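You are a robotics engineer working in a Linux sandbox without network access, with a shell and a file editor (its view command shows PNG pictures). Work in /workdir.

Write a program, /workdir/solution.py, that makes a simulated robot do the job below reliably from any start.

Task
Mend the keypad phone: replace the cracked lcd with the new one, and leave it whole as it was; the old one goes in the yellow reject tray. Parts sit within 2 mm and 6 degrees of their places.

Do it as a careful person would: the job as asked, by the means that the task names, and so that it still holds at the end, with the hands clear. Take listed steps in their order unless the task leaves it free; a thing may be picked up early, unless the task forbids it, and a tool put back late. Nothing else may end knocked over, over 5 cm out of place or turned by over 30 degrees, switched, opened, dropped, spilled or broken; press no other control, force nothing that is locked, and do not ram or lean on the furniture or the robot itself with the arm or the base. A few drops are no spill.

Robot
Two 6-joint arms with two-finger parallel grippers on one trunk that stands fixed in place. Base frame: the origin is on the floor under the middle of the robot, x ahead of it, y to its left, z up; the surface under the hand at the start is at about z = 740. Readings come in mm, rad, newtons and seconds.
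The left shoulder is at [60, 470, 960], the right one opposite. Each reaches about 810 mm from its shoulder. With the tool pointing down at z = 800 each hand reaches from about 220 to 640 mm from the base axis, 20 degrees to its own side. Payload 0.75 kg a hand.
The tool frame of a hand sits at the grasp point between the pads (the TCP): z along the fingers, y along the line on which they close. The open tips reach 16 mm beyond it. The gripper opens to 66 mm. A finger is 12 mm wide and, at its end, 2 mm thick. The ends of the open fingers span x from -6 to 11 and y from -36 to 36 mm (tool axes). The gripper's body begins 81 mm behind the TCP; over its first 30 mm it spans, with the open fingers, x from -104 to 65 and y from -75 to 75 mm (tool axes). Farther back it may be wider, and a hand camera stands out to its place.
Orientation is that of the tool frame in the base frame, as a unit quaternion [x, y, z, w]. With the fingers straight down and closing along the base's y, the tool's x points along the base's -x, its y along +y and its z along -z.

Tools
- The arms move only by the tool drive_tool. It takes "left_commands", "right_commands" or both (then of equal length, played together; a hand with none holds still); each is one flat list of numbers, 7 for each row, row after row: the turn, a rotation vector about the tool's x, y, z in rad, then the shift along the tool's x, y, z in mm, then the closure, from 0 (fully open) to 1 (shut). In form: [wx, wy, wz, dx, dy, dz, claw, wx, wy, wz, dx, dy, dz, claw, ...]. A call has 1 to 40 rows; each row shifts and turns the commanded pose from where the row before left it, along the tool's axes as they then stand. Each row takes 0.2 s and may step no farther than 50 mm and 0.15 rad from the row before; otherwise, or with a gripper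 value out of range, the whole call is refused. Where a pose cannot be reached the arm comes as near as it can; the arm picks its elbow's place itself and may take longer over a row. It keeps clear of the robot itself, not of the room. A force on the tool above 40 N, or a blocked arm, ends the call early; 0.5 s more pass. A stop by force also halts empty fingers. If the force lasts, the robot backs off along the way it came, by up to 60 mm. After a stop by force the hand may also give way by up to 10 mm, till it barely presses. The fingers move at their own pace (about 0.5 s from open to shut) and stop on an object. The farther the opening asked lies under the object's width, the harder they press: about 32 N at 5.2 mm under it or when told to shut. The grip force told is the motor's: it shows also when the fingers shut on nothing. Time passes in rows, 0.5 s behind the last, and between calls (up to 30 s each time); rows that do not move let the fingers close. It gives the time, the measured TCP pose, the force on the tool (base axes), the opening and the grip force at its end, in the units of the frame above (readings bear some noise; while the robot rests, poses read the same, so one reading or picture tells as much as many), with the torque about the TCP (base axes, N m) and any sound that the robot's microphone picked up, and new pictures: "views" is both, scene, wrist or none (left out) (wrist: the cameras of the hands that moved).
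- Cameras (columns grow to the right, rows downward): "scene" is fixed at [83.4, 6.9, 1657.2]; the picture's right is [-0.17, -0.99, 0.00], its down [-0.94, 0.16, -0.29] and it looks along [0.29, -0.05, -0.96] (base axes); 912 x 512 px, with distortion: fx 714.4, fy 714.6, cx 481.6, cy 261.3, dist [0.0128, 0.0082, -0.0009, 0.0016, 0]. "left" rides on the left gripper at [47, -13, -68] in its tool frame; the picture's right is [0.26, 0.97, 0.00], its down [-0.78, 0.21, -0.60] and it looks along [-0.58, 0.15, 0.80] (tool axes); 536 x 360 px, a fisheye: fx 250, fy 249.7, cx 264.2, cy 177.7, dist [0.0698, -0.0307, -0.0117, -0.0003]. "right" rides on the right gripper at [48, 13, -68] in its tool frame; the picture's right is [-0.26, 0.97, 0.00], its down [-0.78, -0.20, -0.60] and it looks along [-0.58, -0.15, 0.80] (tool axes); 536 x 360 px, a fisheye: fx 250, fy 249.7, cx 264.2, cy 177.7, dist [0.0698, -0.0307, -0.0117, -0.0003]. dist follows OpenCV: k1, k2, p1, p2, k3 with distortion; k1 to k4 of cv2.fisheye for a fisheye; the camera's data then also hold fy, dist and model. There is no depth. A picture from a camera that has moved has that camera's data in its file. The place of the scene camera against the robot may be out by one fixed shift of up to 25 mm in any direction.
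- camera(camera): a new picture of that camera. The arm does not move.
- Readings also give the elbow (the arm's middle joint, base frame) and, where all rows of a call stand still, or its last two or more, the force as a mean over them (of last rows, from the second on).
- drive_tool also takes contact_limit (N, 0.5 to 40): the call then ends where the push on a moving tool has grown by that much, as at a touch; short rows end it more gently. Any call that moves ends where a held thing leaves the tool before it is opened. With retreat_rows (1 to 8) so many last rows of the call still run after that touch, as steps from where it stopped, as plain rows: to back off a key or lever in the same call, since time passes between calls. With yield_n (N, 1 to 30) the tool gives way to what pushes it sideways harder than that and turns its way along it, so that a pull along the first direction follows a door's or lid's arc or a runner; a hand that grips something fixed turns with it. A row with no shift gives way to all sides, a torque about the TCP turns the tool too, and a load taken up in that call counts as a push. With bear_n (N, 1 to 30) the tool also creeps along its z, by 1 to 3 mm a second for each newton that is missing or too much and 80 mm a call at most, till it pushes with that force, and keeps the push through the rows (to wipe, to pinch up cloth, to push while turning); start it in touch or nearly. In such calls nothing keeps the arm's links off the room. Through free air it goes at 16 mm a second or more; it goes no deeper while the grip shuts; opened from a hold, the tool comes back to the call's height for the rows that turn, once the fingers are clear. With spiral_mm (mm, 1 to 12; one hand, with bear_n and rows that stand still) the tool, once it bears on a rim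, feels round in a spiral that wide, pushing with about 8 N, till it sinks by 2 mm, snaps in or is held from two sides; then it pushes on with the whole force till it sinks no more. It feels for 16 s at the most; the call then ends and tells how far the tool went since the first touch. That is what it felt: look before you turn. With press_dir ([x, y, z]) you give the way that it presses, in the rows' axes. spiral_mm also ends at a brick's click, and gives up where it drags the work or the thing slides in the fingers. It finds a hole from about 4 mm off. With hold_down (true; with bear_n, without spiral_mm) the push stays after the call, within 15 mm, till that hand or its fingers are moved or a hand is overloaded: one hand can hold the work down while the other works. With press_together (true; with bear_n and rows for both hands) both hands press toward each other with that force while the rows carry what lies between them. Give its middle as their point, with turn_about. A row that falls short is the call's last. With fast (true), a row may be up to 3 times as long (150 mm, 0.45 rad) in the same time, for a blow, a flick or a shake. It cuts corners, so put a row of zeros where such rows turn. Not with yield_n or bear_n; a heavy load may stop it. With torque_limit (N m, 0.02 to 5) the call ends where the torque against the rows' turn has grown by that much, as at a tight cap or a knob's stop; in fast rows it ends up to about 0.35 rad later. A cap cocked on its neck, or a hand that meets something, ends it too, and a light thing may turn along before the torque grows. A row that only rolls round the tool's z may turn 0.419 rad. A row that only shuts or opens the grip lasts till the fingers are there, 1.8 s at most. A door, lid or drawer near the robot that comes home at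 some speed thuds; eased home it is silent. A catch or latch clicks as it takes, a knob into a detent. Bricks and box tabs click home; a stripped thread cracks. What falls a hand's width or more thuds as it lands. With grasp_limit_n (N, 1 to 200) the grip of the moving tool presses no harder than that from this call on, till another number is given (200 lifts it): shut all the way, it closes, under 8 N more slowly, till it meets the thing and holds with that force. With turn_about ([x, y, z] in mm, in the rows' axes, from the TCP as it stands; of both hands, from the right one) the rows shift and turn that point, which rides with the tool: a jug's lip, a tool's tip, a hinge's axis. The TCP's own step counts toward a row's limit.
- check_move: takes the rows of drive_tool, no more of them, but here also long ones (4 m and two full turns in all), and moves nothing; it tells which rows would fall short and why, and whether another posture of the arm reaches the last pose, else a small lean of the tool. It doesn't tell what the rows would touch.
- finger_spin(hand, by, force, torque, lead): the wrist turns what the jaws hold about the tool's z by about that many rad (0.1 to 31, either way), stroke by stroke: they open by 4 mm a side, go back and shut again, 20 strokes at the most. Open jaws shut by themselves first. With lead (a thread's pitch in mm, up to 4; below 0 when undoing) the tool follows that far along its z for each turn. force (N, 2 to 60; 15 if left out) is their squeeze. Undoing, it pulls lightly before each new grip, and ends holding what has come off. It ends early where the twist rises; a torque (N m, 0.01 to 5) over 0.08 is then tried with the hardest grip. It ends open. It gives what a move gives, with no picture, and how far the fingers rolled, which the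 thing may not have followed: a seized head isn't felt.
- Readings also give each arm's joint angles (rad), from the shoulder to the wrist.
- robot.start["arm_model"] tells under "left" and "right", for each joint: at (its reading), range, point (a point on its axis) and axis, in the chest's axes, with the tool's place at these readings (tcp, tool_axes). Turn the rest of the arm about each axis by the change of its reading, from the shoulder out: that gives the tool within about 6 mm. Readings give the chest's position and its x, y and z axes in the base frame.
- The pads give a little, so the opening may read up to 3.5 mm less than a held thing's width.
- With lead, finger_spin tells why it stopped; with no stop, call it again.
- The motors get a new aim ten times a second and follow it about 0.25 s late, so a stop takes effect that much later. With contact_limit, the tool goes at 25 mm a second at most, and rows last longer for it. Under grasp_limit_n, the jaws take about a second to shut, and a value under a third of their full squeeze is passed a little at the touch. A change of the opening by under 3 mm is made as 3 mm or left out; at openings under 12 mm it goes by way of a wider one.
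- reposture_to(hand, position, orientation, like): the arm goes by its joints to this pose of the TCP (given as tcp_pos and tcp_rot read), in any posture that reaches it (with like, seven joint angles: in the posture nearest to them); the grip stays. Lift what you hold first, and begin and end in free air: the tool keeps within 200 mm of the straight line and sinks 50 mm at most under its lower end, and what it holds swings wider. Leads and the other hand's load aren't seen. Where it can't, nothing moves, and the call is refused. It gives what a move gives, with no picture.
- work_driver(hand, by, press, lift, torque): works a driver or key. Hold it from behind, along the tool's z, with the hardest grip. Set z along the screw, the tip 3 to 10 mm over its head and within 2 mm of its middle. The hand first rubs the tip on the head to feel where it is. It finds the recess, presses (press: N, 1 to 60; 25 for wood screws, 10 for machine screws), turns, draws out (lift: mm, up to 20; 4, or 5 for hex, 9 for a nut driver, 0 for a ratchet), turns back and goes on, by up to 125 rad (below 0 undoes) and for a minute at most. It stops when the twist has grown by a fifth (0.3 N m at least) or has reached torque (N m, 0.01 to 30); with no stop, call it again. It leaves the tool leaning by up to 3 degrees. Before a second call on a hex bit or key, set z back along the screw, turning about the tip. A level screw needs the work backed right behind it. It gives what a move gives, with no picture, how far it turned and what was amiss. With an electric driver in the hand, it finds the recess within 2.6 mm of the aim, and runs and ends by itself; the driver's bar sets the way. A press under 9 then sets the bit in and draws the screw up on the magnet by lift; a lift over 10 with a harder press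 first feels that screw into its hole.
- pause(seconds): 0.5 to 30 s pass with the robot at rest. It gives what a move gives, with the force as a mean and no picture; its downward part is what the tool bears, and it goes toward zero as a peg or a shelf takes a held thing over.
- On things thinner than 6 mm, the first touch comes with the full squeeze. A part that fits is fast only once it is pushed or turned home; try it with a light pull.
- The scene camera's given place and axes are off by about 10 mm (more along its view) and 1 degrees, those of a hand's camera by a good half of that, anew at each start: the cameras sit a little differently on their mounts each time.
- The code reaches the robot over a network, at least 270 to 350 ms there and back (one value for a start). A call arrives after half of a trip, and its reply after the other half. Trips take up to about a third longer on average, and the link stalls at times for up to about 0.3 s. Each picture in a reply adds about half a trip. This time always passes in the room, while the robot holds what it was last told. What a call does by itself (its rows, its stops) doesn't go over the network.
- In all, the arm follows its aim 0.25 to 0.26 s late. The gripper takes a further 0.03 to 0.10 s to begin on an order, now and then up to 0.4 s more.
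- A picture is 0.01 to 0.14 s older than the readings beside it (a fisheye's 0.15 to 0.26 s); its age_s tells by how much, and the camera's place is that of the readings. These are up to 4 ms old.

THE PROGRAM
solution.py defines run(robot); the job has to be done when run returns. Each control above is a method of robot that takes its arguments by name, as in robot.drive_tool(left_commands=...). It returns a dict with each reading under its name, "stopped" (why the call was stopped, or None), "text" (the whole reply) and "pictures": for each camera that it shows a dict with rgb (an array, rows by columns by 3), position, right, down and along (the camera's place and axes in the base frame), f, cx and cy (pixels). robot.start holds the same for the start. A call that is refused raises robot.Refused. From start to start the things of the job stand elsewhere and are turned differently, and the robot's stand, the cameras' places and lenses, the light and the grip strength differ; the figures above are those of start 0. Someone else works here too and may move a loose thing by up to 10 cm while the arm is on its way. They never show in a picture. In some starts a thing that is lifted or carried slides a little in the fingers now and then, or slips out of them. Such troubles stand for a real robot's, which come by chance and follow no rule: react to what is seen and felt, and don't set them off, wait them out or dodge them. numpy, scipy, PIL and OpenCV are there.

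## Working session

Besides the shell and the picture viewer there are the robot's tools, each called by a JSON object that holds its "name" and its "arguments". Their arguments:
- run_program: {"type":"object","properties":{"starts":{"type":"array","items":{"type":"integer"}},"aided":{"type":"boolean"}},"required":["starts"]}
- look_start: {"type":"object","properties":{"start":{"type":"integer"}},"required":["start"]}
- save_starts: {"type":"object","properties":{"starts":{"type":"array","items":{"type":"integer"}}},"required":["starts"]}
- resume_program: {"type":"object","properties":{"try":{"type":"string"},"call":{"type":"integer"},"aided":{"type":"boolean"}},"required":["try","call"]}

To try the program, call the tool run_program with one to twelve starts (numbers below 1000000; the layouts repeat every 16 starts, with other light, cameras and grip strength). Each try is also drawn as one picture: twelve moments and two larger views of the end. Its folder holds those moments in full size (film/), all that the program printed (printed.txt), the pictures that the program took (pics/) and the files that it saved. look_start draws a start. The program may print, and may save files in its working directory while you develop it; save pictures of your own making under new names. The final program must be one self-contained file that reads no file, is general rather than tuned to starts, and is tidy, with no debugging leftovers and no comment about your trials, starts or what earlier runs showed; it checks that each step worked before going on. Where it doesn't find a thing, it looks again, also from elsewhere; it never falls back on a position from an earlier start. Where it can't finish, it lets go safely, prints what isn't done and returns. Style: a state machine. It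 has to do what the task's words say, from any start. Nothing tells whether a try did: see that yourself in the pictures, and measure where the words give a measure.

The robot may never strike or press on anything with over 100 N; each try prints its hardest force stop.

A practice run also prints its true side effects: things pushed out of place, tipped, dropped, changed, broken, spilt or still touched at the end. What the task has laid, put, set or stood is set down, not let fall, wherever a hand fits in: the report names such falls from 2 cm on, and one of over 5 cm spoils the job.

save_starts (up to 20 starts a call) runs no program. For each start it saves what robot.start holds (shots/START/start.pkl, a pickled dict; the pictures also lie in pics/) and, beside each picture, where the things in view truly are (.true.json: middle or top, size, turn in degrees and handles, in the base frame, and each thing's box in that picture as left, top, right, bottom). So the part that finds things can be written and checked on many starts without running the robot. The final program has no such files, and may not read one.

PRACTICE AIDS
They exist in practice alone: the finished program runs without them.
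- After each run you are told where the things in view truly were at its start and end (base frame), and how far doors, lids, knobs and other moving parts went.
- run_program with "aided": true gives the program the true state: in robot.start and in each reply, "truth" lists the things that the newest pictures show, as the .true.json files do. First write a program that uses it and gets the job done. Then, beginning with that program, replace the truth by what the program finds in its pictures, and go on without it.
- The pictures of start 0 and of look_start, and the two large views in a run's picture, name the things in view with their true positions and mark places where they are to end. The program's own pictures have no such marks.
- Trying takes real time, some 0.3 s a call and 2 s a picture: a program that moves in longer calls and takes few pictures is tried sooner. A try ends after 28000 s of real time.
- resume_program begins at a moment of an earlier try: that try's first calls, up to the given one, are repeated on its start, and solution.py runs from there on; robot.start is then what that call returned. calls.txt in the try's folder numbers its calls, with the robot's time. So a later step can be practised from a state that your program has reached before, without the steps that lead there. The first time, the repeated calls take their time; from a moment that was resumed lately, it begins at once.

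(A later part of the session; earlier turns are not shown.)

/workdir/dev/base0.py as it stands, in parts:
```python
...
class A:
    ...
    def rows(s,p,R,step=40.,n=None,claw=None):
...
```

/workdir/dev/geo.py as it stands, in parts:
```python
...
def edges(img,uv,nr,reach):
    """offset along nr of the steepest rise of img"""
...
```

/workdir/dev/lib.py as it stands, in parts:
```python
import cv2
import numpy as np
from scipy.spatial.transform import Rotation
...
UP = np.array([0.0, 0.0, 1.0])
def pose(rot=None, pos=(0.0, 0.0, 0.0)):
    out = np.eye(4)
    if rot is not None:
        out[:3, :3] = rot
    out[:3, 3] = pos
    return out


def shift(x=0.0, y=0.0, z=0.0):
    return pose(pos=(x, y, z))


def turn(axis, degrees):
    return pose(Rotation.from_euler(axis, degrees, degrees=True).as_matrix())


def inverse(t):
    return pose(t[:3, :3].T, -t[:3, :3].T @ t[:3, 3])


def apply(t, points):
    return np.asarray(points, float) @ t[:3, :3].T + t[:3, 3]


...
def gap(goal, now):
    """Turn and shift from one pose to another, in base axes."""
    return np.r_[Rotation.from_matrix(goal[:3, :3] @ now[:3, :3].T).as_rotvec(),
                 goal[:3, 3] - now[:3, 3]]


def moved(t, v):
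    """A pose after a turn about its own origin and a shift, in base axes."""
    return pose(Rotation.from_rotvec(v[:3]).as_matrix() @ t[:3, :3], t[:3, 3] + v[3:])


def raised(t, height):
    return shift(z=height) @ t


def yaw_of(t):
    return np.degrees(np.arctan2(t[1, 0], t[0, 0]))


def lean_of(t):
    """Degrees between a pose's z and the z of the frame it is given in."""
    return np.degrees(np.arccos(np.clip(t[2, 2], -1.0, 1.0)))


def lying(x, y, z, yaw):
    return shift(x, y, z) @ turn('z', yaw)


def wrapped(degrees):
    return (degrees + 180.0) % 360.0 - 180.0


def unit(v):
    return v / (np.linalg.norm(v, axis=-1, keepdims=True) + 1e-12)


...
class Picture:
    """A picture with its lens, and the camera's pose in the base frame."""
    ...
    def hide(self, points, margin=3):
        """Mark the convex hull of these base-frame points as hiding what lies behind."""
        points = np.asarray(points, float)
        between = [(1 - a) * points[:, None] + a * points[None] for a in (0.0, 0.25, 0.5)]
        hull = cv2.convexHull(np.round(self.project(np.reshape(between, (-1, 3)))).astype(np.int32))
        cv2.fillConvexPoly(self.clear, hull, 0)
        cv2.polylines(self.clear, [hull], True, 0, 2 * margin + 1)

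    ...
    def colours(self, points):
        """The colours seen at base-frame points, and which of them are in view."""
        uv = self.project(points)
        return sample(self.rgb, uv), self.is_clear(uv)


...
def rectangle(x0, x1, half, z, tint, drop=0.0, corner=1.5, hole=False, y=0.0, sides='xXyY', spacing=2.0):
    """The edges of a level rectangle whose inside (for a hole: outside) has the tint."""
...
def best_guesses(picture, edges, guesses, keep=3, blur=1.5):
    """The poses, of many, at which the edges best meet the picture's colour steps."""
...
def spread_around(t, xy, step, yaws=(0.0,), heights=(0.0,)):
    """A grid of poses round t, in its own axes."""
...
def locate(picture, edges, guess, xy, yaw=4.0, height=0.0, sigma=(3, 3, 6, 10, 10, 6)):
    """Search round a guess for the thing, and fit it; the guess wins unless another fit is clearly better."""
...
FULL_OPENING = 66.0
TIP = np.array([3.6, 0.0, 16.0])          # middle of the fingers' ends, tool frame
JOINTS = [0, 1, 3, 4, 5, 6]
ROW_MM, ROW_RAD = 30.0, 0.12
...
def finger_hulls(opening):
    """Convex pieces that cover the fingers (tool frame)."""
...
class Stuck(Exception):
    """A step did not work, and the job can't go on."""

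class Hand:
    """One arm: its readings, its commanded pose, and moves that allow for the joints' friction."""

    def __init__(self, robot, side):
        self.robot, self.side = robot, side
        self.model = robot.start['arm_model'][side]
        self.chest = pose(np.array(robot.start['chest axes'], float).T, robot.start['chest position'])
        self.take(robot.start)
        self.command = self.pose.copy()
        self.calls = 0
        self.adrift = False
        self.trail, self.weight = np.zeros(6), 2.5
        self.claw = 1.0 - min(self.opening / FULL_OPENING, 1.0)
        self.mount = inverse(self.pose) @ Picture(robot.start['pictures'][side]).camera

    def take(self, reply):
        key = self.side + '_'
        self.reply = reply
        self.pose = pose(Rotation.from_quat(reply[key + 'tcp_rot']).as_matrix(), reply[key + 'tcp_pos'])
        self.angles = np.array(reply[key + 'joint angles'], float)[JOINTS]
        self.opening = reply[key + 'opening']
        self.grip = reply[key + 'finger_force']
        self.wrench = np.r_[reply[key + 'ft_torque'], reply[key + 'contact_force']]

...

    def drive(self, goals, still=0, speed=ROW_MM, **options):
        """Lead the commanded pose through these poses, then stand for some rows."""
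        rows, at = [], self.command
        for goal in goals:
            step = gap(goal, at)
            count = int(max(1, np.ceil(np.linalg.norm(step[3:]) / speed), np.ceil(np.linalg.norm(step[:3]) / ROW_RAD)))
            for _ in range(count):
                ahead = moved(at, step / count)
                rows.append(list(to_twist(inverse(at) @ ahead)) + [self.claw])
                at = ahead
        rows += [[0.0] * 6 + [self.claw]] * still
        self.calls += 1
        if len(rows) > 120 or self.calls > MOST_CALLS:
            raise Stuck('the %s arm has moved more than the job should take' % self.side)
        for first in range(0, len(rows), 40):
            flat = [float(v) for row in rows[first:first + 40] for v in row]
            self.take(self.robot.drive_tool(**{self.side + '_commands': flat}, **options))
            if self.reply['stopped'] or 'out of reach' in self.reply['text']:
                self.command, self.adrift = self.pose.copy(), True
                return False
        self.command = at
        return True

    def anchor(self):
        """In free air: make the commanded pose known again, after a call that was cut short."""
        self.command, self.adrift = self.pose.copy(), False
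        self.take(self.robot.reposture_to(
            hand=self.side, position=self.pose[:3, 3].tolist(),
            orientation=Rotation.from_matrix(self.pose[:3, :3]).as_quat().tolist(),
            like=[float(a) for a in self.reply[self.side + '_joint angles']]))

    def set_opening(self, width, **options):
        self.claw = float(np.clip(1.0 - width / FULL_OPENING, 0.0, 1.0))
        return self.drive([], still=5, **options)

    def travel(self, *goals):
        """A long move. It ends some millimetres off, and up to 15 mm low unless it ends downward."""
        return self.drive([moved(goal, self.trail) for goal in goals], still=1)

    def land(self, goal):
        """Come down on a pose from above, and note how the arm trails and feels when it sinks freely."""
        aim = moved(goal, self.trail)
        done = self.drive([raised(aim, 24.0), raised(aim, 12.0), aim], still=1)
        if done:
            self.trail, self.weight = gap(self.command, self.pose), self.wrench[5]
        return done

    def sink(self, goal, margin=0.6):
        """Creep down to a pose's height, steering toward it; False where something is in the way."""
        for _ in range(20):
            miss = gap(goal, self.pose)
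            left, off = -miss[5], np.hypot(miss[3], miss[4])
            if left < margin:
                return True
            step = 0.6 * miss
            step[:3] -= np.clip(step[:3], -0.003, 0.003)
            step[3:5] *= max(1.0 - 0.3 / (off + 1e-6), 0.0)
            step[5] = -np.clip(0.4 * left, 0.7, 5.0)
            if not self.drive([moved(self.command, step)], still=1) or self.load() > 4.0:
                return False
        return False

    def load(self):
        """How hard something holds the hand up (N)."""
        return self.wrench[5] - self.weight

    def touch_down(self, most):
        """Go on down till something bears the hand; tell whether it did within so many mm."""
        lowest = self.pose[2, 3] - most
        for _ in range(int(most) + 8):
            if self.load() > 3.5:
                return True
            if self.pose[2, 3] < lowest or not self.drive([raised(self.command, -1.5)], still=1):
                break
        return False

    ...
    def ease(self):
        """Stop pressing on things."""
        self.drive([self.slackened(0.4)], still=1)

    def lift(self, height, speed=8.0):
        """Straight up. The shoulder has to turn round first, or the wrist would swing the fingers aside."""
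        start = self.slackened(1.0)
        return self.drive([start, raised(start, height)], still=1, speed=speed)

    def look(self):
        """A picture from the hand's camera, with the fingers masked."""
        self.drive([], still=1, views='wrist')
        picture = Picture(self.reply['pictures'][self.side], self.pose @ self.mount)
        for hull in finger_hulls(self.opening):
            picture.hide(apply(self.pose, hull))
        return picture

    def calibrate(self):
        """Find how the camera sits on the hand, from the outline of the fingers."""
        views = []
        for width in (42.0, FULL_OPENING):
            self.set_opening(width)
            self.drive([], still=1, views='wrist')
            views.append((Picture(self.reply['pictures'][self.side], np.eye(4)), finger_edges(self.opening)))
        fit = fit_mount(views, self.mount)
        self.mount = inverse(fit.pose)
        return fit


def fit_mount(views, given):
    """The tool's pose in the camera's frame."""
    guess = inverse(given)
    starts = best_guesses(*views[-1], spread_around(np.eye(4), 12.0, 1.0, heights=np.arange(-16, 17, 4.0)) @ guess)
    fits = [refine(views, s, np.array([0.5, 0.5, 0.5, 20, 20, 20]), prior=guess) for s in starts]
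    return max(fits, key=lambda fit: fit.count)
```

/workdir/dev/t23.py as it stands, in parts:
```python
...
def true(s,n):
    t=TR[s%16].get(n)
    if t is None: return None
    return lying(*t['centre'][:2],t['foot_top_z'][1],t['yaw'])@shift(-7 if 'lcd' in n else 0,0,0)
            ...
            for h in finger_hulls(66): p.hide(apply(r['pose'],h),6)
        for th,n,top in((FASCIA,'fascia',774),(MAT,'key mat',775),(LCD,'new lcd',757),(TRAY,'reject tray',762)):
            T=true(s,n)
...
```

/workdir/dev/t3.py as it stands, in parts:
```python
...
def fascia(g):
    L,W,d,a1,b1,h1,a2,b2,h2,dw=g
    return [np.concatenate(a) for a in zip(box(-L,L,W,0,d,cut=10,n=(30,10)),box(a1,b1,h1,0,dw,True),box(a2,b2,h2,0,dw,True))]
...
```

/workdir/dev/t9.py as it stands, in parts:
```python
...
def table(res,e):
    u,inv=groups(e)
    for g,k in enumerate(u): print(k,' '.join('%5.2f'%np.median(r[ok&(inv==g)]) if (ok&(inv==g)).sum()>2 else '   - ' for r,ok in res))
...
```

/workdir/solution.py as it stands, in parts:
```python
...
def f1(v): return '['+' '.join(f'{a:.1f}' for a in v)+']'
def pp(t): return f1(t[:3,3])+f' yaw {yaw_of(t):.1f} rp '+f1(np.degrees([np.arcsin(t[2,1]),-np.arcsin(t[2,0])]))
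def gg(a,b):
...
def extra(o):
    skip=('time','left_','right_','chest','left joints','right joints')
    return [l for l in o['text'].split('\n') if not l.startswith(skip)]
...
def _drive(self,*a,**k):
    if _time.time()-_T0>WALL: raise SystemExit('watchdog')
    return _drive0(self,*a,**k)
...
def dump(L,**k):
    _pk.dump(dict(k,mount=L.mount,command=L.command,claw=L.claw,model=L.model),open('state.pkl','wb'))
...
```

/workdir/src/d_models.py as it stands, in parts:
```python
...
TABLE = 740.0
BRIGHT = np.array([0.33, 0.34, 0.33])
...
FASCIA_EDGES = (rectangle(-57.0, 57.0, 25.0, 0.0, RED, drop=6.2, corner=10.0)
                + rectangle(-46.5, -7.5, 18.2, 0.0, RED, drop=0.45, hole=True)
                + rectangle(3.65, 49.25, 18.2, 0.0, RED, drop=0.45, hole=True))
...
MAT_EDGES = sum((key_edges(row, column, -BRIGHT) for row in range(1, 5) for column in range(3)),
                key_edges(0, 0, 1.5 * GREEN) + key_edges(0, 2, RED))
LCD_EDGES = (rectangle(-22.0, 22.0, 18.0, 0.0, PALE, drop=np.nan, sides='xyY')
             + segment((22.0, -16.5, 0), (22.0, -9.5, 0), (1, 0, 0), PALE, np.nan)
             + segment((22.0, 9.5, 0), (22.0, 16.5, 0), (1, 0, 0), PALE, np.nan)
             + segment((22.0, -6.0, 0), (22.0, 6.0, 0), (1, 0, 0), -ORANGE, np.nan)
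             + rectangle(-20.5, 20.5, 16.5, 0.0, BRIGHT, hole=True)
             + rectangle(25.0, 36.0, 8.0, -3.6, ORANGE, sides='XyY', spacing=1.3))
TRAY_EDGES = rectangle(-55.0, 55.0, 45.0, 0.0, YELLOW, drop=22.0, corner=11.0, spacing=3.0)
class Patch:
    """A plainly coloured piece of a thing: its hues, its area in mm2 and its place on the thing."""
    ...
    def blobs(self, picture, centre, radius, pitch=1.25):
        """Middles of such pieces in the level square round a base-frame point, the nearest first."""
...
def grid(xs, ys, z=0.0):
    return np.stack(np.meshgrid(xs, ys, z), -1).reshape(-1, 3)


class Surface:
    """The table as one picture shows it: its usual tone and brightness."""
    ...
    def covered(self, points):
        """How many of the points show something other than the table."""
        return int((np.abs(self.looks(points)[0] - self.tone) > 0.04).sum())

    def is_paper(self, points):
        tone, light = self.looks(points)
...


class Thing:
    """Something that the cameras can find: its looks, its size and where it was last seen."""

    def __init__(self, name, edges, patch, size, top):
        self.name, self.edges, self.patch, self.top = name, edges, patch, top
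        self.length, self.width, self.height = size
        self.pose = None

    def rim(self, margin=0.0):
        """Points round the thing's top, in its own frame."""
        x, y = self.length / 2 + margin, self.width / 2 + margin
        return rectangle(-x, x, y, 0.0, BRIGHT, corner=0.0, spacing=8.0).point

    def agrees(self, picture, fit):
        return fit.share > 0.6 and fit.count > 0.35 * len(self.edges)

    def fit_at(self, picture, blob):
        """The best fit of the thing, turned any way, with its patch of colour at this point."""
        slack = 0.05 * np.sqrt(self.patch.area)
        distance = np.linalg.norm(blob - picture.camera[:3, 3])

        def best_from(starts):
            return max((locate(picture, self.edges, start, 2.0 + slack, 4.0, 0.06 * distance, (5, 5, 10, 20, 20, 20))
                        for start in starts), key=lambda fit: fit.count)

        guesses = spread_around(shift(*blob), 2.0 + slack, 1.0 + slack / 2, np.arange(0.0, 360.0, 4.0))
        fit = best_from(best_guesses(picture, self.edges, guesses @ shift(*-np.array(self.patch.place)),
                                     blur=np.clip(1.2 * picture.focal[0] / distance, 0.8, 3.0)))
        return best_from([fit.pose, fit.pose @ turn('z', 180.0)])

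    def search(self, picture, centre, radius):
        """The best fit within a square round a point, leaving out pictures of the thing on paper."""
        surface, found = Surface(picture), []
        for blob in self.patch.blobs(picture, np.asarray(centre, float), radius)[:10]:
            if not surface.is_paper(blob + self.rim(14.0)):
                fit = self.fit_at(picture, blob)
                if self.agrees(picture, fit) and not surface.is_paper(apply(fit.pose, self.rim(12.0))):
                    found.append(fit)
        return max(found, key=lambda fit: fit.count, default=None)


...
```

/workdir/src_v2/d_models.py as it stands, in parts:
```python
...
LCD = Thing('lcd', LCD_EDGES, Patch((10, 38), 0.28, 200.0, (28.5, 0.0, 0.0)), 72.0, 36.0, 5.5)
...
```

View /workdir/pics/m.png

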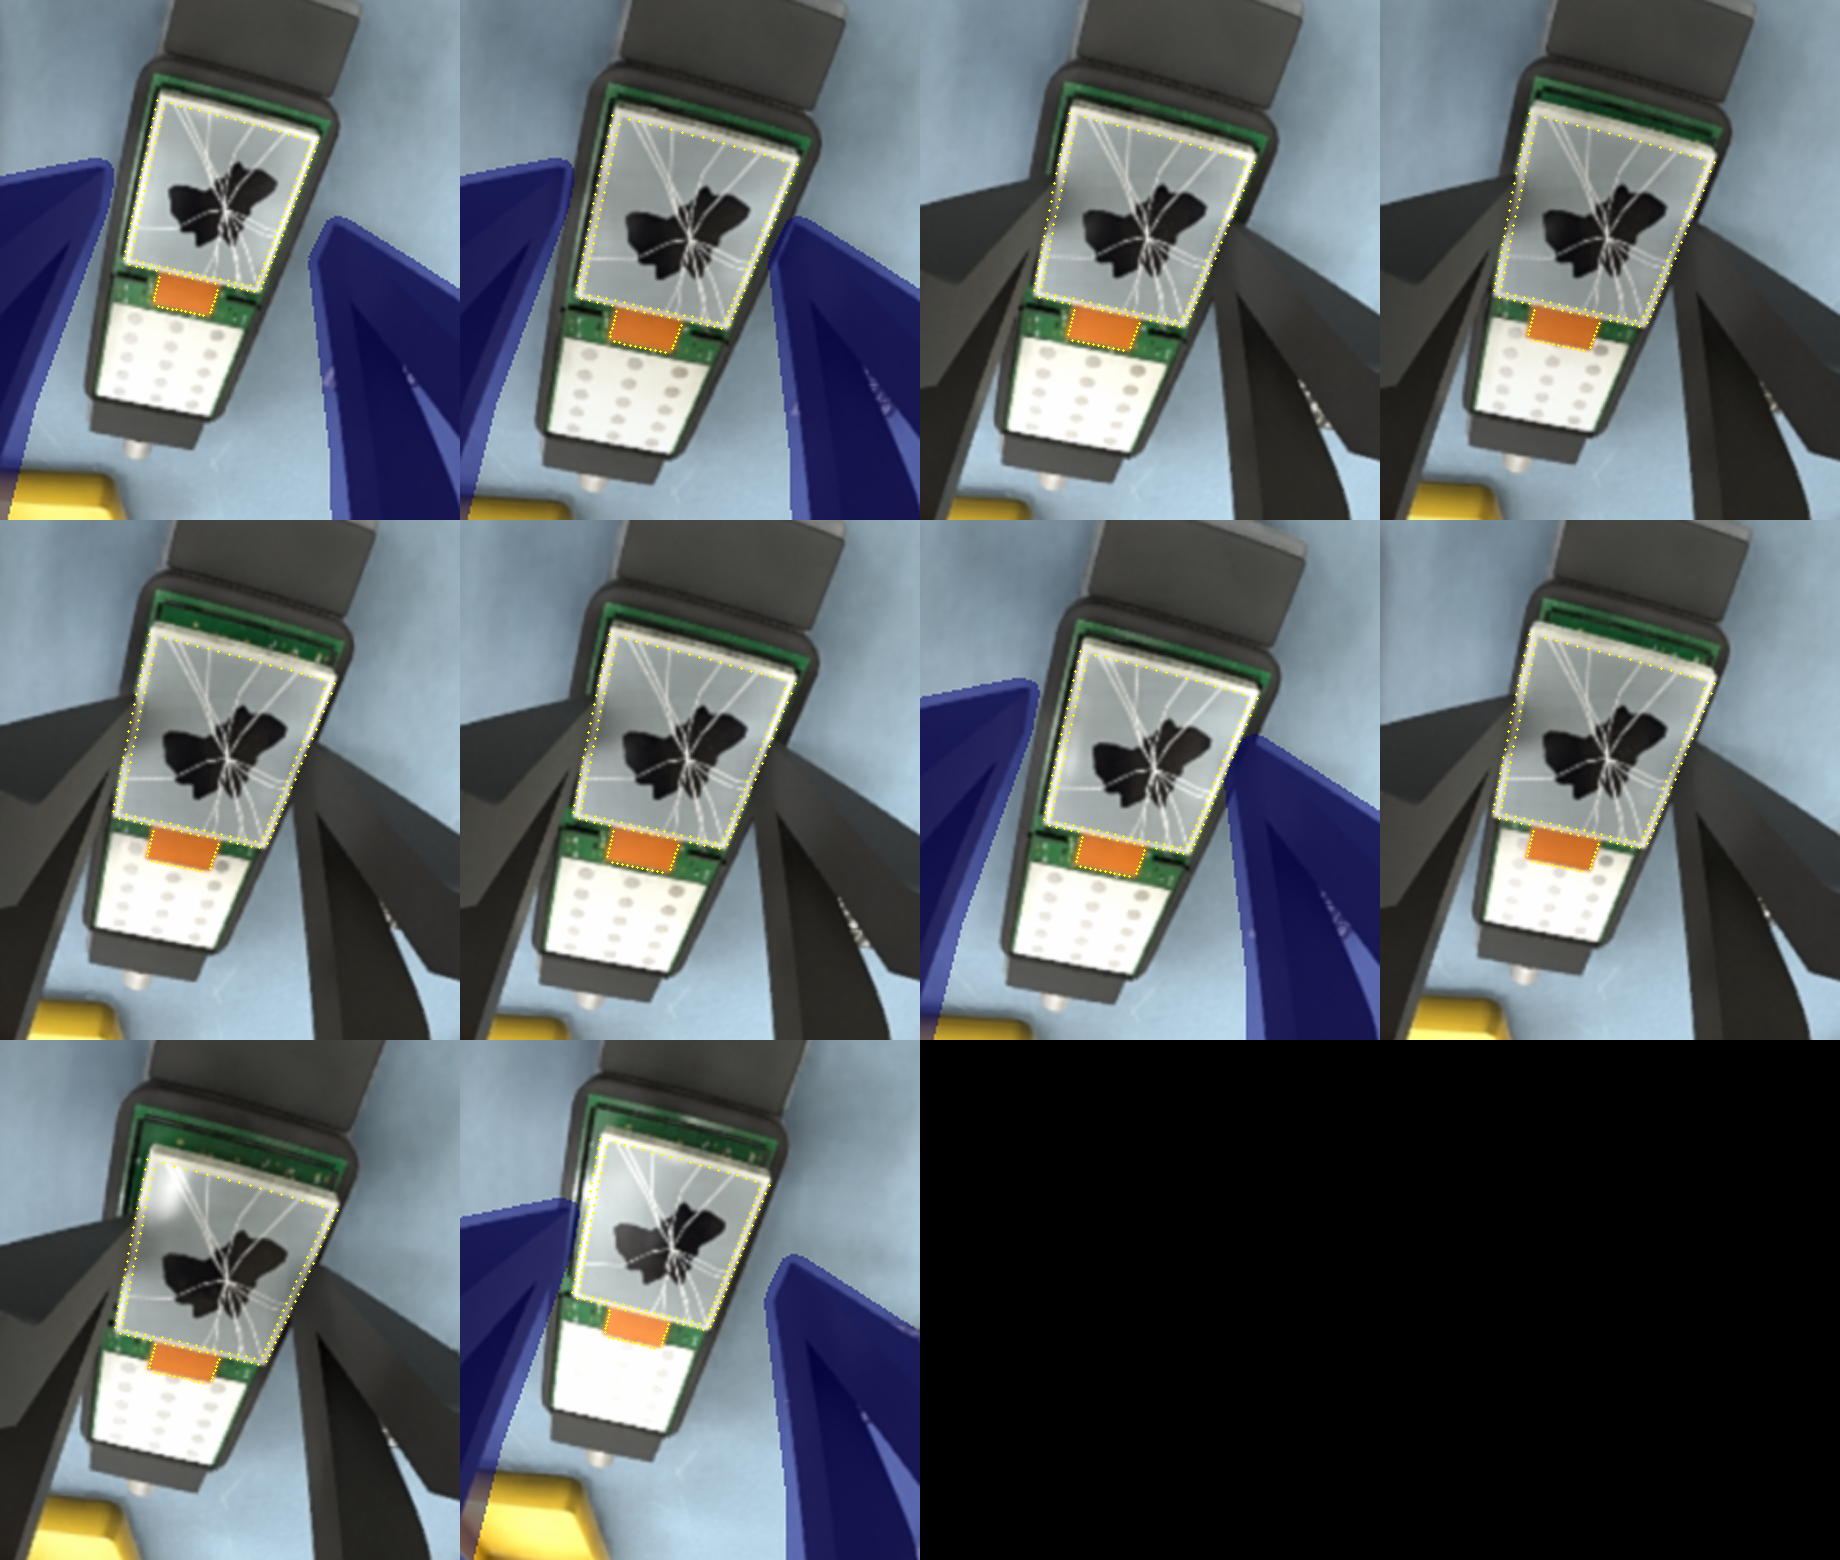

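```bash
cd /workdir; python3 - <<'E'
import pickle,numpy as np
for s in (0,5,9):
    S=pickle.load(open(f'shots/{s}/start.pkl','rb')); m=S['arm_model']['left']
    print(S['chest position'],S['chest axes'],np.round(m['point'],1).tolist(),np.round(m['range'],2).tolist(),m['tcp'])
print(S.keys())
E
grep -h "heard" -r runs/0*/log.txt | cut -c1-250 | head; tail -3 runs/022_start9/calls.txt | cut -c1-300; ls runs/022_start9
```

```text
[0.0, -0.1, 960.1] [[1.0, 0.0, 0.0], [0.0, 1.0, 0.0], [0.0, 0.0, 1.0]] [[60.0, 470.0, -48.0], [60.0, 470.0, 0.0], [60.0, 470.0, 0.0], [128.8, 386.0, 285.9], [255.6, 231.4, 290.5], [319.0, 154.1, 292.8], [317.7, 155.2, 188.1]] [[-3.05, 3.05], [-1.82, 1.22], [0.0, 0.0], [0.03, 3.11], [-3.05, 3.05], [-1.83, 2.2], [-3.05, 3.05]] [316.5, 156.2, 93.1]
[0.1, -0.0, 960.0] [[1.0, -0.0002, 0.0], [0.0002, 1.0, 0.0], [0.0, 0.0, 1.0]] [[60.0, 470.0, -48.0], [60.0, 470.0, 0.0], [60.0, 470.0, 0.0], [124.2, 428.7, 296.2], [292.3, 320.5, 289.8], [376.4, 266.4, 286.6], [374.9, 267.4, 181.9]] [[-3.05, 3.05], [-1.82, 1.22], [0.0, 0.0], [0.03, 3.11], [-3.05, 3.05], [-1.83, 2.2], [-3.05, 3.05]] [373.7, 268.3, 86.9]
[-0.2, -0.0, 960.1] [[1.0, -0.0002, 0.0], [0.0002, 1.0, 0.0], [0.0, 0.0, 1.0]] [[60.0, 470.0, -48.0], [60.0, 470.0, 0.0], [60.0, 470.0, 0.0], [113.6, 426.1, 297.9], [268.3, 299.3, 298.4], [345.6, 235.9, 298.6], [344.4, 237.2, 193.9]] [[-3.05, 3.05], [-1.82, 1.22], [0.0, 0.0], [0.03, 3.11], [-3.05, 3.05], [-1.83, 2.2], [-3.05, 3.05]] [343.4, 238.3, 98.9]
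dict_keys(['stopped', 'text', 'time', 'left_tcp_pos', 'left_tcp_rot', 'left_contact_force', 'left_ft_torque', 'left_opening', 'left_finger_force', 'left_joint angles', 'left_elbow', 'right_tcp_pos', 'right_tcp_rot', 'right_contact_force', 'right_ft_torque', 'right_opening', 'right_finger_force', 'right_joint angles', 'right_elbow', 'chest position', 'chest axes', 'pictures', 'arm_model'])
pull t 74.6 pos [375.5 78.7 782.3] cmd-rd [0.7 -2.5 9.2][-0.8 -0.5 -0.3] F [2.3 -2.6 -3.2] op 48.8 32.6  ['heard: pop']
pull t 29.2 pos [376.7 76.9 784.2] cmd-rd [2.8 -4.3 14.8][-1.4 -0.9 0.0] F [1.7 -1.9 -5.0] op 48.8 33.4  ['heard: pop']
shut t 223.3 pos [369.9 107.3 787.1] cmd-rd [-1.9 -6.9 -1.2][1.2 0.1 0.1] F [-0.6 0.4 2.0] op 0.0 25.3  ['heard: pop']
pull t 128.4 pos [375.7 52.3 794.0] cmd-rd [5.4 -9.3 24.8][-2.5 -1.8 0.0] F [0.3 -0.6 -4.4] op 41.0 33.1  ['heard: pop']
pull t 208.7 pos [376.1 104.6 783.7] cmd-rd [3.4 -6.7 17.0][-1.4 -1.3 0.2] F [2.6 -4.0 -0.1] op 34.8 32.8  ['heard: pop']
  part in seat [-0.3 0.1 -0.3] yaw 0.2 rp [-0.1 0.1] F [1.6 -2.9 12.6] ['heard: snap']
  up ['heard: pop'] 34.8
  up ['heard: pop'] 34.8
  part in seat [0.1 0.5 0.3] yaw -0.1 rp [-0.1 -0.2] F [-1.9 2.9 15.5] ['heard: snap']
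  up ['heard: pop'] 34.8
276 406.7 s drive_tool
277 407.8 s drive_tool
278 410.1 s drive_tool
calls.txt
film
film.png
log.txt
pics
printed.txt
rec.pkl
solution.py
```

```bash
cd /workdir; python3 - <<'E'
s=open('src/a_geo.py').read()
s=s.replace("import cv2\n","import re\nfrom collections import Counter\nfrom enum import Enum\n\nimport cv2\n",1)
s=s.replace('''def wrapped(degrees):''','''def with_height(t, z):
    return raised(t, z - t[2, 3])


def apart(a, b):
    """The level distance between two poses."""
    return np.hypot(*(a[:2, 3] - b[:2, 3]))


def wrapped(degrees):''')
open('src/a_geo.py','w').write(s)

s=open('src/d_models.py').read()
a=s.index('class Thing:')
s=s[:a]+'''class Thing:
    """Something that the cameras can find: its looks, its size and where it was last seen.

    top is the height at which it is looked for, and footprint what it takes up of the table.
    """

    def __init__(self, name, edges, patch, size, top, footprint=None):
        self.name, self.edges, self.patch, self.top = name, edges, patch, top
        self.length, self.width, self.height = size
        self.footprint = footprint or size[:2]
        self.pose = None

    def rim(self, margin=0.0):
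        """Points round the thing's top, in its own frame."""
        x, y = self.length / 2 + margin, self.width / 2 + margin
        return rectangle(-x, x, y, 0.0, BRIGHT, corner=0.0, spacing=8.0).point

    def hull(self):
        return grid([-self.length / 2, self.length / 2], [-self.width / 2, self.width / 2], [0.0, -self.height])

    def agrees(self, picture, fit):
        return fit.share > 0.6 and fit.count > 0.35 * len(self.edges)

    def fit_at(self, picture, blob):
        """The best fit of the thing, turned any way, with its patch of colour at this point."""
        slack = 0.05 * np.sqrt(self.patch.area)
        distance = np.linalg.norm(blob - picture.camera[:3, 3])

        def best_from(starts):
            return max((locate(picture, self.edges, start, 2.0 + slack, 4.0, 0.06 * distance, (5, 5, 10, 20, 20, 20))
                        for start in starts), key=lambda fit: fit.count)

        guesses = spread_around(shift(*blob), 2.0 + slack, 1.0 + slack / 2, np.arange(0.0, 360.0, 4.0))
        fit = best_from(best_guesses(picture, self.edges, guesses @ shift(*-np.array(self.patch.place)),
                                     blur=np.clip(1.2 * picture.focal[0] / distance, 0.8, 3.0)))
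        return best_from([fit.pose, fit.pose @ turn('z', 180.0)])

    def search(self, picture, centre, radius):
        """The fits within a square round a point, leaving out pictures of the thing on paper."""
        surface, found = Surface(picture), []
        for blob in self.patch.blobs(picture, np.asarray(centre, float), radius)[:10]:
            if not surface.is_paper(blob + self.rim(14.0)):
                fit = self.fit_at(picture, blob)
                if self.agrees(picture, fit) and not surface.is_paper(apply(fit.pose, self.rim(12.0))):
                    found.append(fit)
        return found


class Part(Thing):
    """A part of the phone, which is grasped across its width, depth mm under its top.

    snaps tells whether it clicks home, push is the most that it is pressed with, and seat is
    its pose in the phone, noted before it was taken out.
    """

    def __init__(self, name, edges, patch, size, top, spread, depth, push, snaps, footprint=None):
        super().__init__(name, edges, patch, size, top, footprint)
        self.spread, self.depth, self.push, self.snaps = spread, depth, push, snaps
        self.seat = None

    def room(self):
        """Points that cover what the part and the open fingers need of the table."""
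        x, y = self.length / 2 + 14.0, self.spread / 2 + 16.0
        return grid(np.linspace(-x, x, 13), np.linspace(-y, y, 9), -self.height)


class Lcd(Part):
    """The two LCDs differ only in the blot on the cracked one's glass."""

    GLASS = grid(np.arange(-17.0, 17.1), np.arange(-13.0, 13.1))

    def __init__(self, name, cracked, top, footprint):
        super().__init__(name, LCD_EDGES, Patch((10, 38), 0.28, 200.0, (28.5, 0.0, 0.0)), (44.0, 36.0, 5.5), top,
                         spread=48.0, depth=2.4, push=22.0, snaps=True, footprint=footprint)
        self.cracked = cracked

    def agrees(self, picture, fit):
        if np.linalg.norm(fit.pose[:3, 3] - picture.camera[:3, 3]) > 0.8 * picture.focal[0]:
            return super().agrees(picture, fit)
        light = picture.colours(apply(fit.pose, self.GLASS))[0].mean(1).reshape(27, 35)
        blot = np.std(light - cv2.GaussianBlur(light, (0, 0), 3.0)) / (np.percentile(light, 90) + 30.0)
        return super().agrees(picture, fit) and (blot > 0.09 if self.cracked else blot < 0.12)


def new_things():
    """The fascia, the key mat, the cracked LCD, the new LCD (which lies on a board) and the tray."""
    return (Part('fascia', FASCIA_EDGES, Patch((-18, 16), 0.38, 2600.0, (-2.0, 0.0, 0.0)), (114.0, 50.0, 7.0),
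                 TABLE + 34.0, spread=60.0, depth=4.6, push=30.0, snaps=True),
            Part('key mat', MAT_EDGES, Patch((85, 170), 0.25, 80.0, (-17.2, -11.5, 0.0)), (48.0, 35.0, 7.2),
                 TABLE + 35.0, spread=48.0, depth=2.7, push=8.0, snaps=False),
            Lcd('cracked LCD', True, TABLE + 32.5, (72.0, 36.0)),
            Lcd('new LCD', False, TABLE + 17.0, (90.0, 75.0)),
            Thing('tray', TRAY_EDGES, Patch((36, 65), 0.45, 10500.0, (0.0, 0.0, 0.0)), (110.0, 90.0, 22.0),
                  TABLE + 22.0))


'''
open('src/d_models.py','w').write(s)

s=open('src/e_hand.py').read()
s=s.replace('''JOINTS = [0''','''WRIST = np.array([0.0, 0.0, -200.0, 1.0])  # where the wrist's axes meet, tool frame
DOWN = pose(np.diag([-1.0, 1.0, -1.0]))
REACH, MOST_ROLL = 582.0, 150.0           # mm from shoulder to wrist; degrees that the hand turns either way
JOINTS = [0''')
s=s.replace('''class Hand:''','''class Mishap(Exception):
    """A step did not work, and is worth starting again."""


class Hand:''')
s=s.replace('''        self.take(robot.start)
''','''        self.shoulder = apply(self.chest, self.model['point'][1])
        self.heard = []
        self.part = self.hold = self.grasp = None
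        self.take(robot.start)
''')
s=s.replace('''        self.reply = reply
''','''        self.reply = reply
        self.heard += re.findall('heard:(.*)', reply['text'])
''')
s=s.replace('''    def drive(self''','''    def strain(self, tools):
        """For one or many tool poses: how far the arm is stretched (mm), and how far the hand is rolled (degrees)."""
        arm = (tools @ WRIST)[..., :3] - self.shoulder
        facing = np.arctan2(-tools[..., 0, 1], tools[..., 1, 1])
        return np.linalg.norm(arm, axis=-1), wrapped(np.degrees(facing - np.arctan2(arm[..., 1], arm[..., 0])))

    def leaned(self, tool):
        """A pose, leaned toward the shoulder as far as the arm needs to reach it."""
        for _ in range(40):
            if self.strain(tool)[0] <= REACH:
                return tool
            axis = unit(np.cross(tool[:3, 2], tool[:3, 3] - self.shoulder))
            tool = moved(tool, np.r_[0.015 * axis, 0.0, 0.0, 0.0])
        raise Mishap('the %s arm does not reach there' % self.side)

    def drive(self''')
s=s.replace('''        for first in range(0, len(rows), 40):
            flat = [float(v) for row in rows[first:first + 40] for v in row]
            self.take(self.robot.drive_tool(**{self.side + '_commands': flat}, **options))
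            if self.reply['stopped'] or 'out of reach' in self.reply['text']:
                self.command, self.adrift = self.pose.copy(), True
                return False
        self.command = at
        return True
''','''        self.command = at
        for first in range(0, len(rows), 40):
            flat = [float(v) for row in rows[first:first + 40] for v in row]
            self.take(self.robot.drive_tool(**{self.side + '_commands': flat}, **options))
            if self.reply['stopped'] or 'out of reach' in self.reply['text']:
                self.command, self.adrift = self.pose.copy(), True
                break
        if self.part and self.opening < self.part.width - 6.0:
            part, self.part = self.part, None
            part.pose = with_height(self.pose @ self.hold, TABLE + part.height)
            raise Mishap('the %s slipped out of the fingers' % part.name)
        if self.adrift:
            raise Mishap('the %s arm was stopped on its way' % self.side)
''')
s=s.replace("return self.drive([], still=5, **options)","self.drive([], still=5, **options)")
s=s.replace("return self.drive([moved(goal, self.trail) for goal in goals], still=1)","self.drive([moved(goal, self.trail) for goal in goals], still=1)")
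s=s.replace('''    def land(self, goal):''','''    def fly(self, goal, floor):
        """Go to a pose or above it, no lower than a floor, round by the robot's side of the table."""
        start, end = (self.leaned(with_height(t, max(t[2, 3], floor))) for t in (self.pose, goal))
        way = [start, end] if self.pose[2, 3] < floor - 5.0 else [end]
        if apart(start, end) > 60.0 or np.linalg.norm(gap(end, start)[:3]) > 1.0:
            near, far = sorted((start, end), key=lambda t: t[0, 3])
            corner = shift(x=near[0, 3] - far[0, 3]) @ far
            roll = (self.strain(start)[1] + self.strain(end)[1]) / 2 - self.strain(corner)[1]
            if abs(roll) > 45.0:
                corner = moved(corner, np.r_[np.radians(roll) * UP, 0.0, 0.0, 0.0])
            way.insert(-1, self.leaned(corner))
        self.travel(*way)

    def land(self, goal):''')
s=s.replace('''        done = self.drive([raised(aim, 24.0), raised(aim, 12.0), aim], still=1)
        if done:
            self.trail, self.weight = gap(self.command, self.pose), self.wrench[5]
        return done
''','''        self.drive([raised(aim, 24.0), raised(aim, 12.0), aim], still=1)
        self.trail, self.weight = gap(self.command, self.pose), self.wrench[5]
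''')
s=s.replace('''            if not self.drive([moved(self.command, step)], still=1) or self.load() > 4.0:
''','''            self.drive([moved(self.command, step)], still=1)
            if self.load() > 4.0:
''')
s=s.replace('''            if self.pose[2, 3] < lowest or not self.drive([raised(self.command, -1.5)], still=1):
                break
''','''            if self.pose[2, 3] < lowest:
                break
            self.drive([raised(self.command, -1.5)], still=1)
''')
s=s.replace("        return self.drive([start, raised(start, height)]","        self.drive([start, raised(start, height)]")
a=s.index('    def look(self)'); b=s.index('    def calibrate')
s=s[:a]+'''    def look(self):
        self.drive([], still=1, views='wrist')
        return Picture(self.reply['pictures'][self.side], self.pose @ self.mount)

    def masked(self, picture):
        """The hand's newest picture, without its fingers and what they hold."""
        for hull in finger_hulls(self.opening):
            picture.hide(apply(self.pose, hull))
        if self.part:
            picture.hide(apply(self.pose @ self.hold, self.part.hull()))
            picture.hide(apply(self.pose @ self.hold, self.part.edges.point[::4]))
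        return picture

'''+s[b:]
s=s.replace("spread_around(np.eye(4), 12.0, 1.0, heights=np.arange(-16, 17, 4.0))","spread_around(np.eye(4), 17.0, 1.0, heights=np.arange(-28, 29, 4.0))")
s=s.rstrip()+'''


class Grasp:
    """A way to hold things across their width: with which hand, which way round, and how far leaning."""

    def __init__(self, hand, flip, tilt):
        self.hand, self.tilt = hand, tilt
        self.tool = turn('z', flip) @ DOWN @ turn('y', tilt) @ shift(*-TIP)

    def on(self, place, depth=0.0):
        """The tool's pose with the fingertips so far under the top of a thing at this place."""
        return place @ shift(z=3.0 * abs(np.sin(np.radians(self.tilt))) / 2 - depth) @ self.tool

    def cost(self, places, margin=10.0):
        """How awkward the grasp is at one or many places; infinite where the arm does not reach."""
        stretch, roll = self.hand.strain(np.asarray(places) @ self.tool)
        cost = abs(self.tilt) + np.abs(roll) / 8.0 + np.maximum(stretch - 500.0, 0.0) / 10.0
        return np.where((stretch < REACH - margin) & (np.abs(roll) < MOST_ROLL - margin), cost, np.inf)


'''
open('src/e_hand.py','w').write(s)
E
cat > src/f_job.py <<'E'
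# ------------------------------------------------------ looking, picking, placing

VIEW_HEIGHT = 70.0
CARRY_HEIGHT = TABLE + 36.0 + 28.0        # of a carried part's underside; the phone's top is 36 mm up
HOLDER = (200.0, 56.0)
LOOKOUTS = ((330.0, 130.0, 960.0, -20.0), (290.0, 130.0, 960.0, 5.0), (330.0, 290.0, 920.0, -10.0),
            (330.0, 60.0, 880.0, -15.0), (260.0, 160.0, 880.0, 0.0))


class Bench:
    """The hands and the things, with the skills that the job is made of."""

    def __init__(self, robot):
        self.robot = robot
        self.hands = [Hand(robot, side) for side in ('left', 'right')]
        self.grasps = [Grasp(hand, flip, tilt)
                       for hand in self.hands for flip in (0.0, 180.0) for tilt in range(0, -33, -4)]
        self.things = self.fascia, self.mat, self.cracked, self.new, self.tray = new_things()
        self.phone = self.phone_grasp = None

    # -- moving about

    def aside(self, hand, x, y, z, tilt=0.0):
        """Take a hand to a pose on its own side."""
        goal = shift(x, y * np.sign(hand.shoulder[1]), z) @ DOWN @ turn('y', tilt)
        if np.linalg.norm(gap(goal, hand.pose)[3:]) > 30.0:
            hand.fly(goal, CARRY_HEIGHT + 40.0)

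    def rest(self, hand):
        self.aside(hand, 230.0, 430.0, 1030.0)

    def make_way(self, hand):
        for other in self.hands:
            if other is not hand:
                self.rest(other)

    def carry(self, hand, place):
        """Take the held part to above a place; tell the tool's pose that would put it there."""
        goal = place @ inverse(hand.hold)
        under = apply(goal @ hand.hold, hand.part.hull())[:, 2].min()
        hand.fly(goal, goal[2, 3] + CARRY_HEIGHT - under)
        return goal

    # -- looking

    def overviews(self):
        """Pictures of the whole table: from the scene camera, then from the hands."""
        for hand in self.hands:
            self.rest(hand)
        yield Picture(self.robot.camera(camera='scene')['pictures']['scene'])
        for hand in self.hands:
            hand.set_opening(16.0)
        for lookout in LOOKOUTS:
            for hand in self.hands:
                self.make_way(hand)
                self.aside(hand, *lookout)
                yield hand.masked(hand.look())

    def survey(self, *things):
        """Find roughly where those of the things are whose place is not known."""
        missing = [thing for thing in things if thing.pose is None]
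        for picture in self.overviews() if missing else ():
            for thing in missing:
                twins = [t.pose for t in self.things if t.edges is thing.edges and t.pose is not None]
                fits = [fit for fit in thing.search(picture, (420.0, 0.0, thing.top), 450.0)
                        if all(apart(fit.pose, twin) > 50.0 for twin in twins)]
                if fits:
                    seen, eye = max(fits, key=lambda fit: fit.count).pose, picture.camera[:3, 3]
                    ray = seen[:3, 3] - eye
                    thing.pose = lying(*(eye + ray * (thing.top - eye[2]) / ray[2]), yaw_of(seen))
            missing = [thing for thing in missing if thing.pose is None]
            if not missing:
                return
        if missing:
            raise Mishap('the %s was not found' % missing[0].name)

    def sight(self, thing, hand, close=True):
        """Look at a thing and put its pose right; tell how far off it was."""
        picture, before = hand.masked(hand.look()), thing.pose
        fit = locate(picture, thing.edges, before, *((4.0, 3.0, 2.0) if close else (9.0, 8.0, 8.0)))
        fits = [fit] if thing.agrees(picture, fit) else []
        if not (fits and close):
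            fits += thing.search(picture, before[:3, 3], 150.0)
        if not fits:
            thing.pose = None
            raise Mishap('the %s is not where it was' % thing.name)
        thing.pose = max(fits, key=lambda fit: fit.count).pose
        if thing is self.tray and abs(wrapped(yaw_of(thing.pose) - yaw_of(before))) > 90.0:
            thing.pose = thing.pose @ turn('z', 180.0)
        return np.abs(apply(thing.pose, thing.hull()) - apply(before, thing.hull())).max()

    def view(self, thing, grasp=None):
        """Bring an empty hand over a thing, and find it well."""
        self.survey(thing)
        grasp = grasp or min(self.grasps, key=lambda g: g.cost(thing.pose, -40.0))
        hand = grasp.hand
        self.make_way(hand)
        for _ in range(4):
            if np.isinf(grasp.cost(thing.pose, -40.0)):
                break
            goal = hand.leaned(raised(grasp.on(lying(*thing.pose[:3, 3], yaw_of(thing.pose))), VIEW_HEIGHT))
            hand.fly(raised(goal, 20.0), CARRY_HEIGHT + 30.0)
            if hand.opening < FULL_OPENING - 4.0:
                hand.set_opening(FULL_OPENING)
            hand.land(goal)
            if self.sight(thing, hand, close=False) < 20.0:
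                return
        raise Mishap('the %s has moved' % thing.name)

    def check_hold(self, hand):
        """Look how the part sits in the fingers; tell the picture."""
        picture = hand.look()
        fit = locate(picture, hand.part.edges, hand.pose @ hand.hold, 4.0, 1.0, 2.0, (2, 8, 2, 5, 1, 3))
        if not hand.part.agrees(picture, fit):
            raise Mishap('the %s sits badly in the fingers' % hand.part.name)
        hand.hold = inverse(hand.pose) @ fit.pose
        return picture

    # -- picking

    def straddle(self, part, grasp):
        """Lower the open fingers on either side of a part, to the depth for its grasp."""
        hand = grasp.hand
        hand.set_opening(part.spread)
        hand.land(raised(grasp.on(part.pose), 13.0))
        if self.sight(part, hand) > 12.0:
            raise Mishap('the %s has moved' % part.name)
        depth = part.depth + hand.deeper
        for _ in range(5):
            hand.land(raised(grasp.on(part.pose, depth), 9.0))
            if apart(grasp.on(part.pose, depth), hand.pose) > 2.5:
                continue
            for _ in range(3):
                free = hand.sink(grasp.on(part.pose, depth))
                if self.sight(part, hand) > 6.0:
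                    raise Mishap('the %s has moved' % part.name)
                tips = apply(inverse(part.pose) @ hand.pose, TIP)
                short = tips[2] - apply(grasp.on(np.eye(4), depth), TIP)[2]
                if short < 0.8 or not free:
                    break
            if abs(short) < 0.8 and abs(tips[0]) < 3.0 and abs(tips[1]) < 2.2:
                return
            hand.lift(14.0)
        raise Mishap('the fingers did not get round the %s' % part.name)

    def pick(self, part, grasp):
        """Grasp a part and lift it clear; tell a picture from there."""
        hand = grasp.hand
        self.view(part, grasp)
        if np.isinf(grasp.cost(part.pose, 0.0)):
            raise Mishap('the %s lies too far for this grasp' % part.name)
        self.straddle(part, grasp)
        if part.seat is None:
            part.seat = part.pose
        hand.set_opening(0.0)
        if not -3.8 < hand.opening - part.width < 0.3:
            hand.deeper = np.clip(hand.deeper + (0.6 if hand.opening < part.width else -0.6), -1.8, 1.8)
            hand.set_opening(part.spread)
            raise Mishap('the fingers did not close on the %s alone' % part.name)
        hand.part, hand.hold, hand.grasp = part, inverse(hand.pose) @ part.pose, grasp
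        start = hand.pose[2, 3]
        hand.lift(18.0)
        if hand.pose[2, 3] < start + 6.0:
            hand.travel(raised(hand.command, 12.0))
        if hand.pose[2, 3] < start + 6.0:
            hand.let_go()
            raise Mishap('the %s does not come off' % part.name)
        return self.check_hold(hand)

    def fetch(self, part, grasps, places):
        """Pick a part up with one of the grasps that reach one of the places; tell that grasp.

        Where no grasp reaches both, the part is first set down where one can take it over.
        """
        self.survey(part)
        onward = [g for g in grasps if np.isfinite(g.cost(places).min())]
        if not onward:
            raise Stuck('the place for the %s is out of reach' % part.name)
        if not any(g in self.grasps_for(part) and np.isfinite(g.cost(part.pose)) for g in onward):
            self.park(part, onward)
        grasp = min((g for g in onward if g in self.grasps_for(part)),
                    key=lambda g: g.cost(part.pose, 0.0) + g.cost(places).min())
        self.pick(part, grasp)
        return grasp

    def grasps_for(self, part):
        """A part is taken out with the grasp that will put it back, so that the arm's errors are the same."""
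        return [self.phone_grasp] if part.seat is None else self.grasps

    # -- placing

    def free_spots(self, part, near):
        """Poses on the table before the phone that keep clear of all things known, the handiest first."""
        xs = self.phone[0, 3] - np.arange(60.0, 181.0, 10.0)
        points = grid(xs, np.arange(-330.0, 331.0, 15.0), TABLE + part.height)
        spots, costs = [], []
        for yaw in (0.0, -50.0, 50.0):
            spots.append(np.tile(turn('z', yaw_of(self.phone) + yaw), (len(points), 1, 1)))
            spots[-1][:, :3, 3] = points
            costs.append(np.hypot(*(points - near[:3, 3]).T[:2]) + 6.0 * abs(yaw))
        spots = np.concatenate(spots)[np.argsort(np.concatenate(costs))]
        taken = [(t.pose, t.footprint, 14.0) for t in self.things if t.pose is not None] + [(self.phone, HOLDER, 14.0)]
        for place, size, margin in taken:
            local = inverse(place) @ spots
            room = part.room() @ local[:, :2, :3].transpose(0, 2, 1) + local[:, None, :2, 3]
            spots = spots[~(np.abs(room) < np.array(size) / 2 + margin).all(2).any(1)]
        return spots

    def park(self, part, onward):
        """Move a part to a free spot on the table where one of these grasps reaches it."""
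        self.survey(part)
        spots = self.free_spots(part, part.pose)
        spots = spots[np.any([np.isfinite(g.cost(spots, 20.0)) for g in onward], axis=0)]
        costs = {g: g.cost(part.pose, 0.0) + np.min(g.cost(spots, 20.0), initial=np.inf) for g in self.grasps_for(part)}
        grasp = min(costs, key=costs.get)
        if np.isinf(costs[grasp]):
            raise Stuck('there is no room within reach for the %s' % part.name)
        self.set_down(grasp.hand, self.pick(part, grasp), spots)

    def set_down(self, hand, picture, spots):
        """Put the held part on the first of these spots that the hand reaches and that shows bare."""
        part, surface = hand.part, Surface(hand.masked(picture))
        spots = spots[np.isfinite(hand.grasp.cost(spots, 20.0))]
        spot = next((s for s in spots if surface.covered(apply(s, part.room())) <= 3), None)
        if spot is None:
            raise Stuck('there is no bare spot for the %s' % part.name)
        if lean_of(hand.pose @ hand.hold) < 8.0:
            spot = pose((turn('z', yaw_of(spot) - yaw_of(hand.pose @ hand.hold)) @ hand.pose @ hand.hold)[:3, :3],
                        spot[:3, 3])
        self.lower(hand, self.carry(hand, spot))

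    def lower(self, hand, goal):
        """Bring the held part down till it is borne, let go, and see where it lies."""
        part = hand.part
        hand.land(raised(goal, 14.0))
        hand.sink(raised(goal, 5.0))
        if not hand.touch_down(16.0):
            raise Mishap('nothing bears the %s' % part.name)
        hand.let_go()
        self.sight(part, hand)

    def press_home(self, hand, goal):
        """Slide the held part to its seat under a light load, then press ever harder."""
        part, want = hand.part, 2.5 if hand.part.snaps else 1.5
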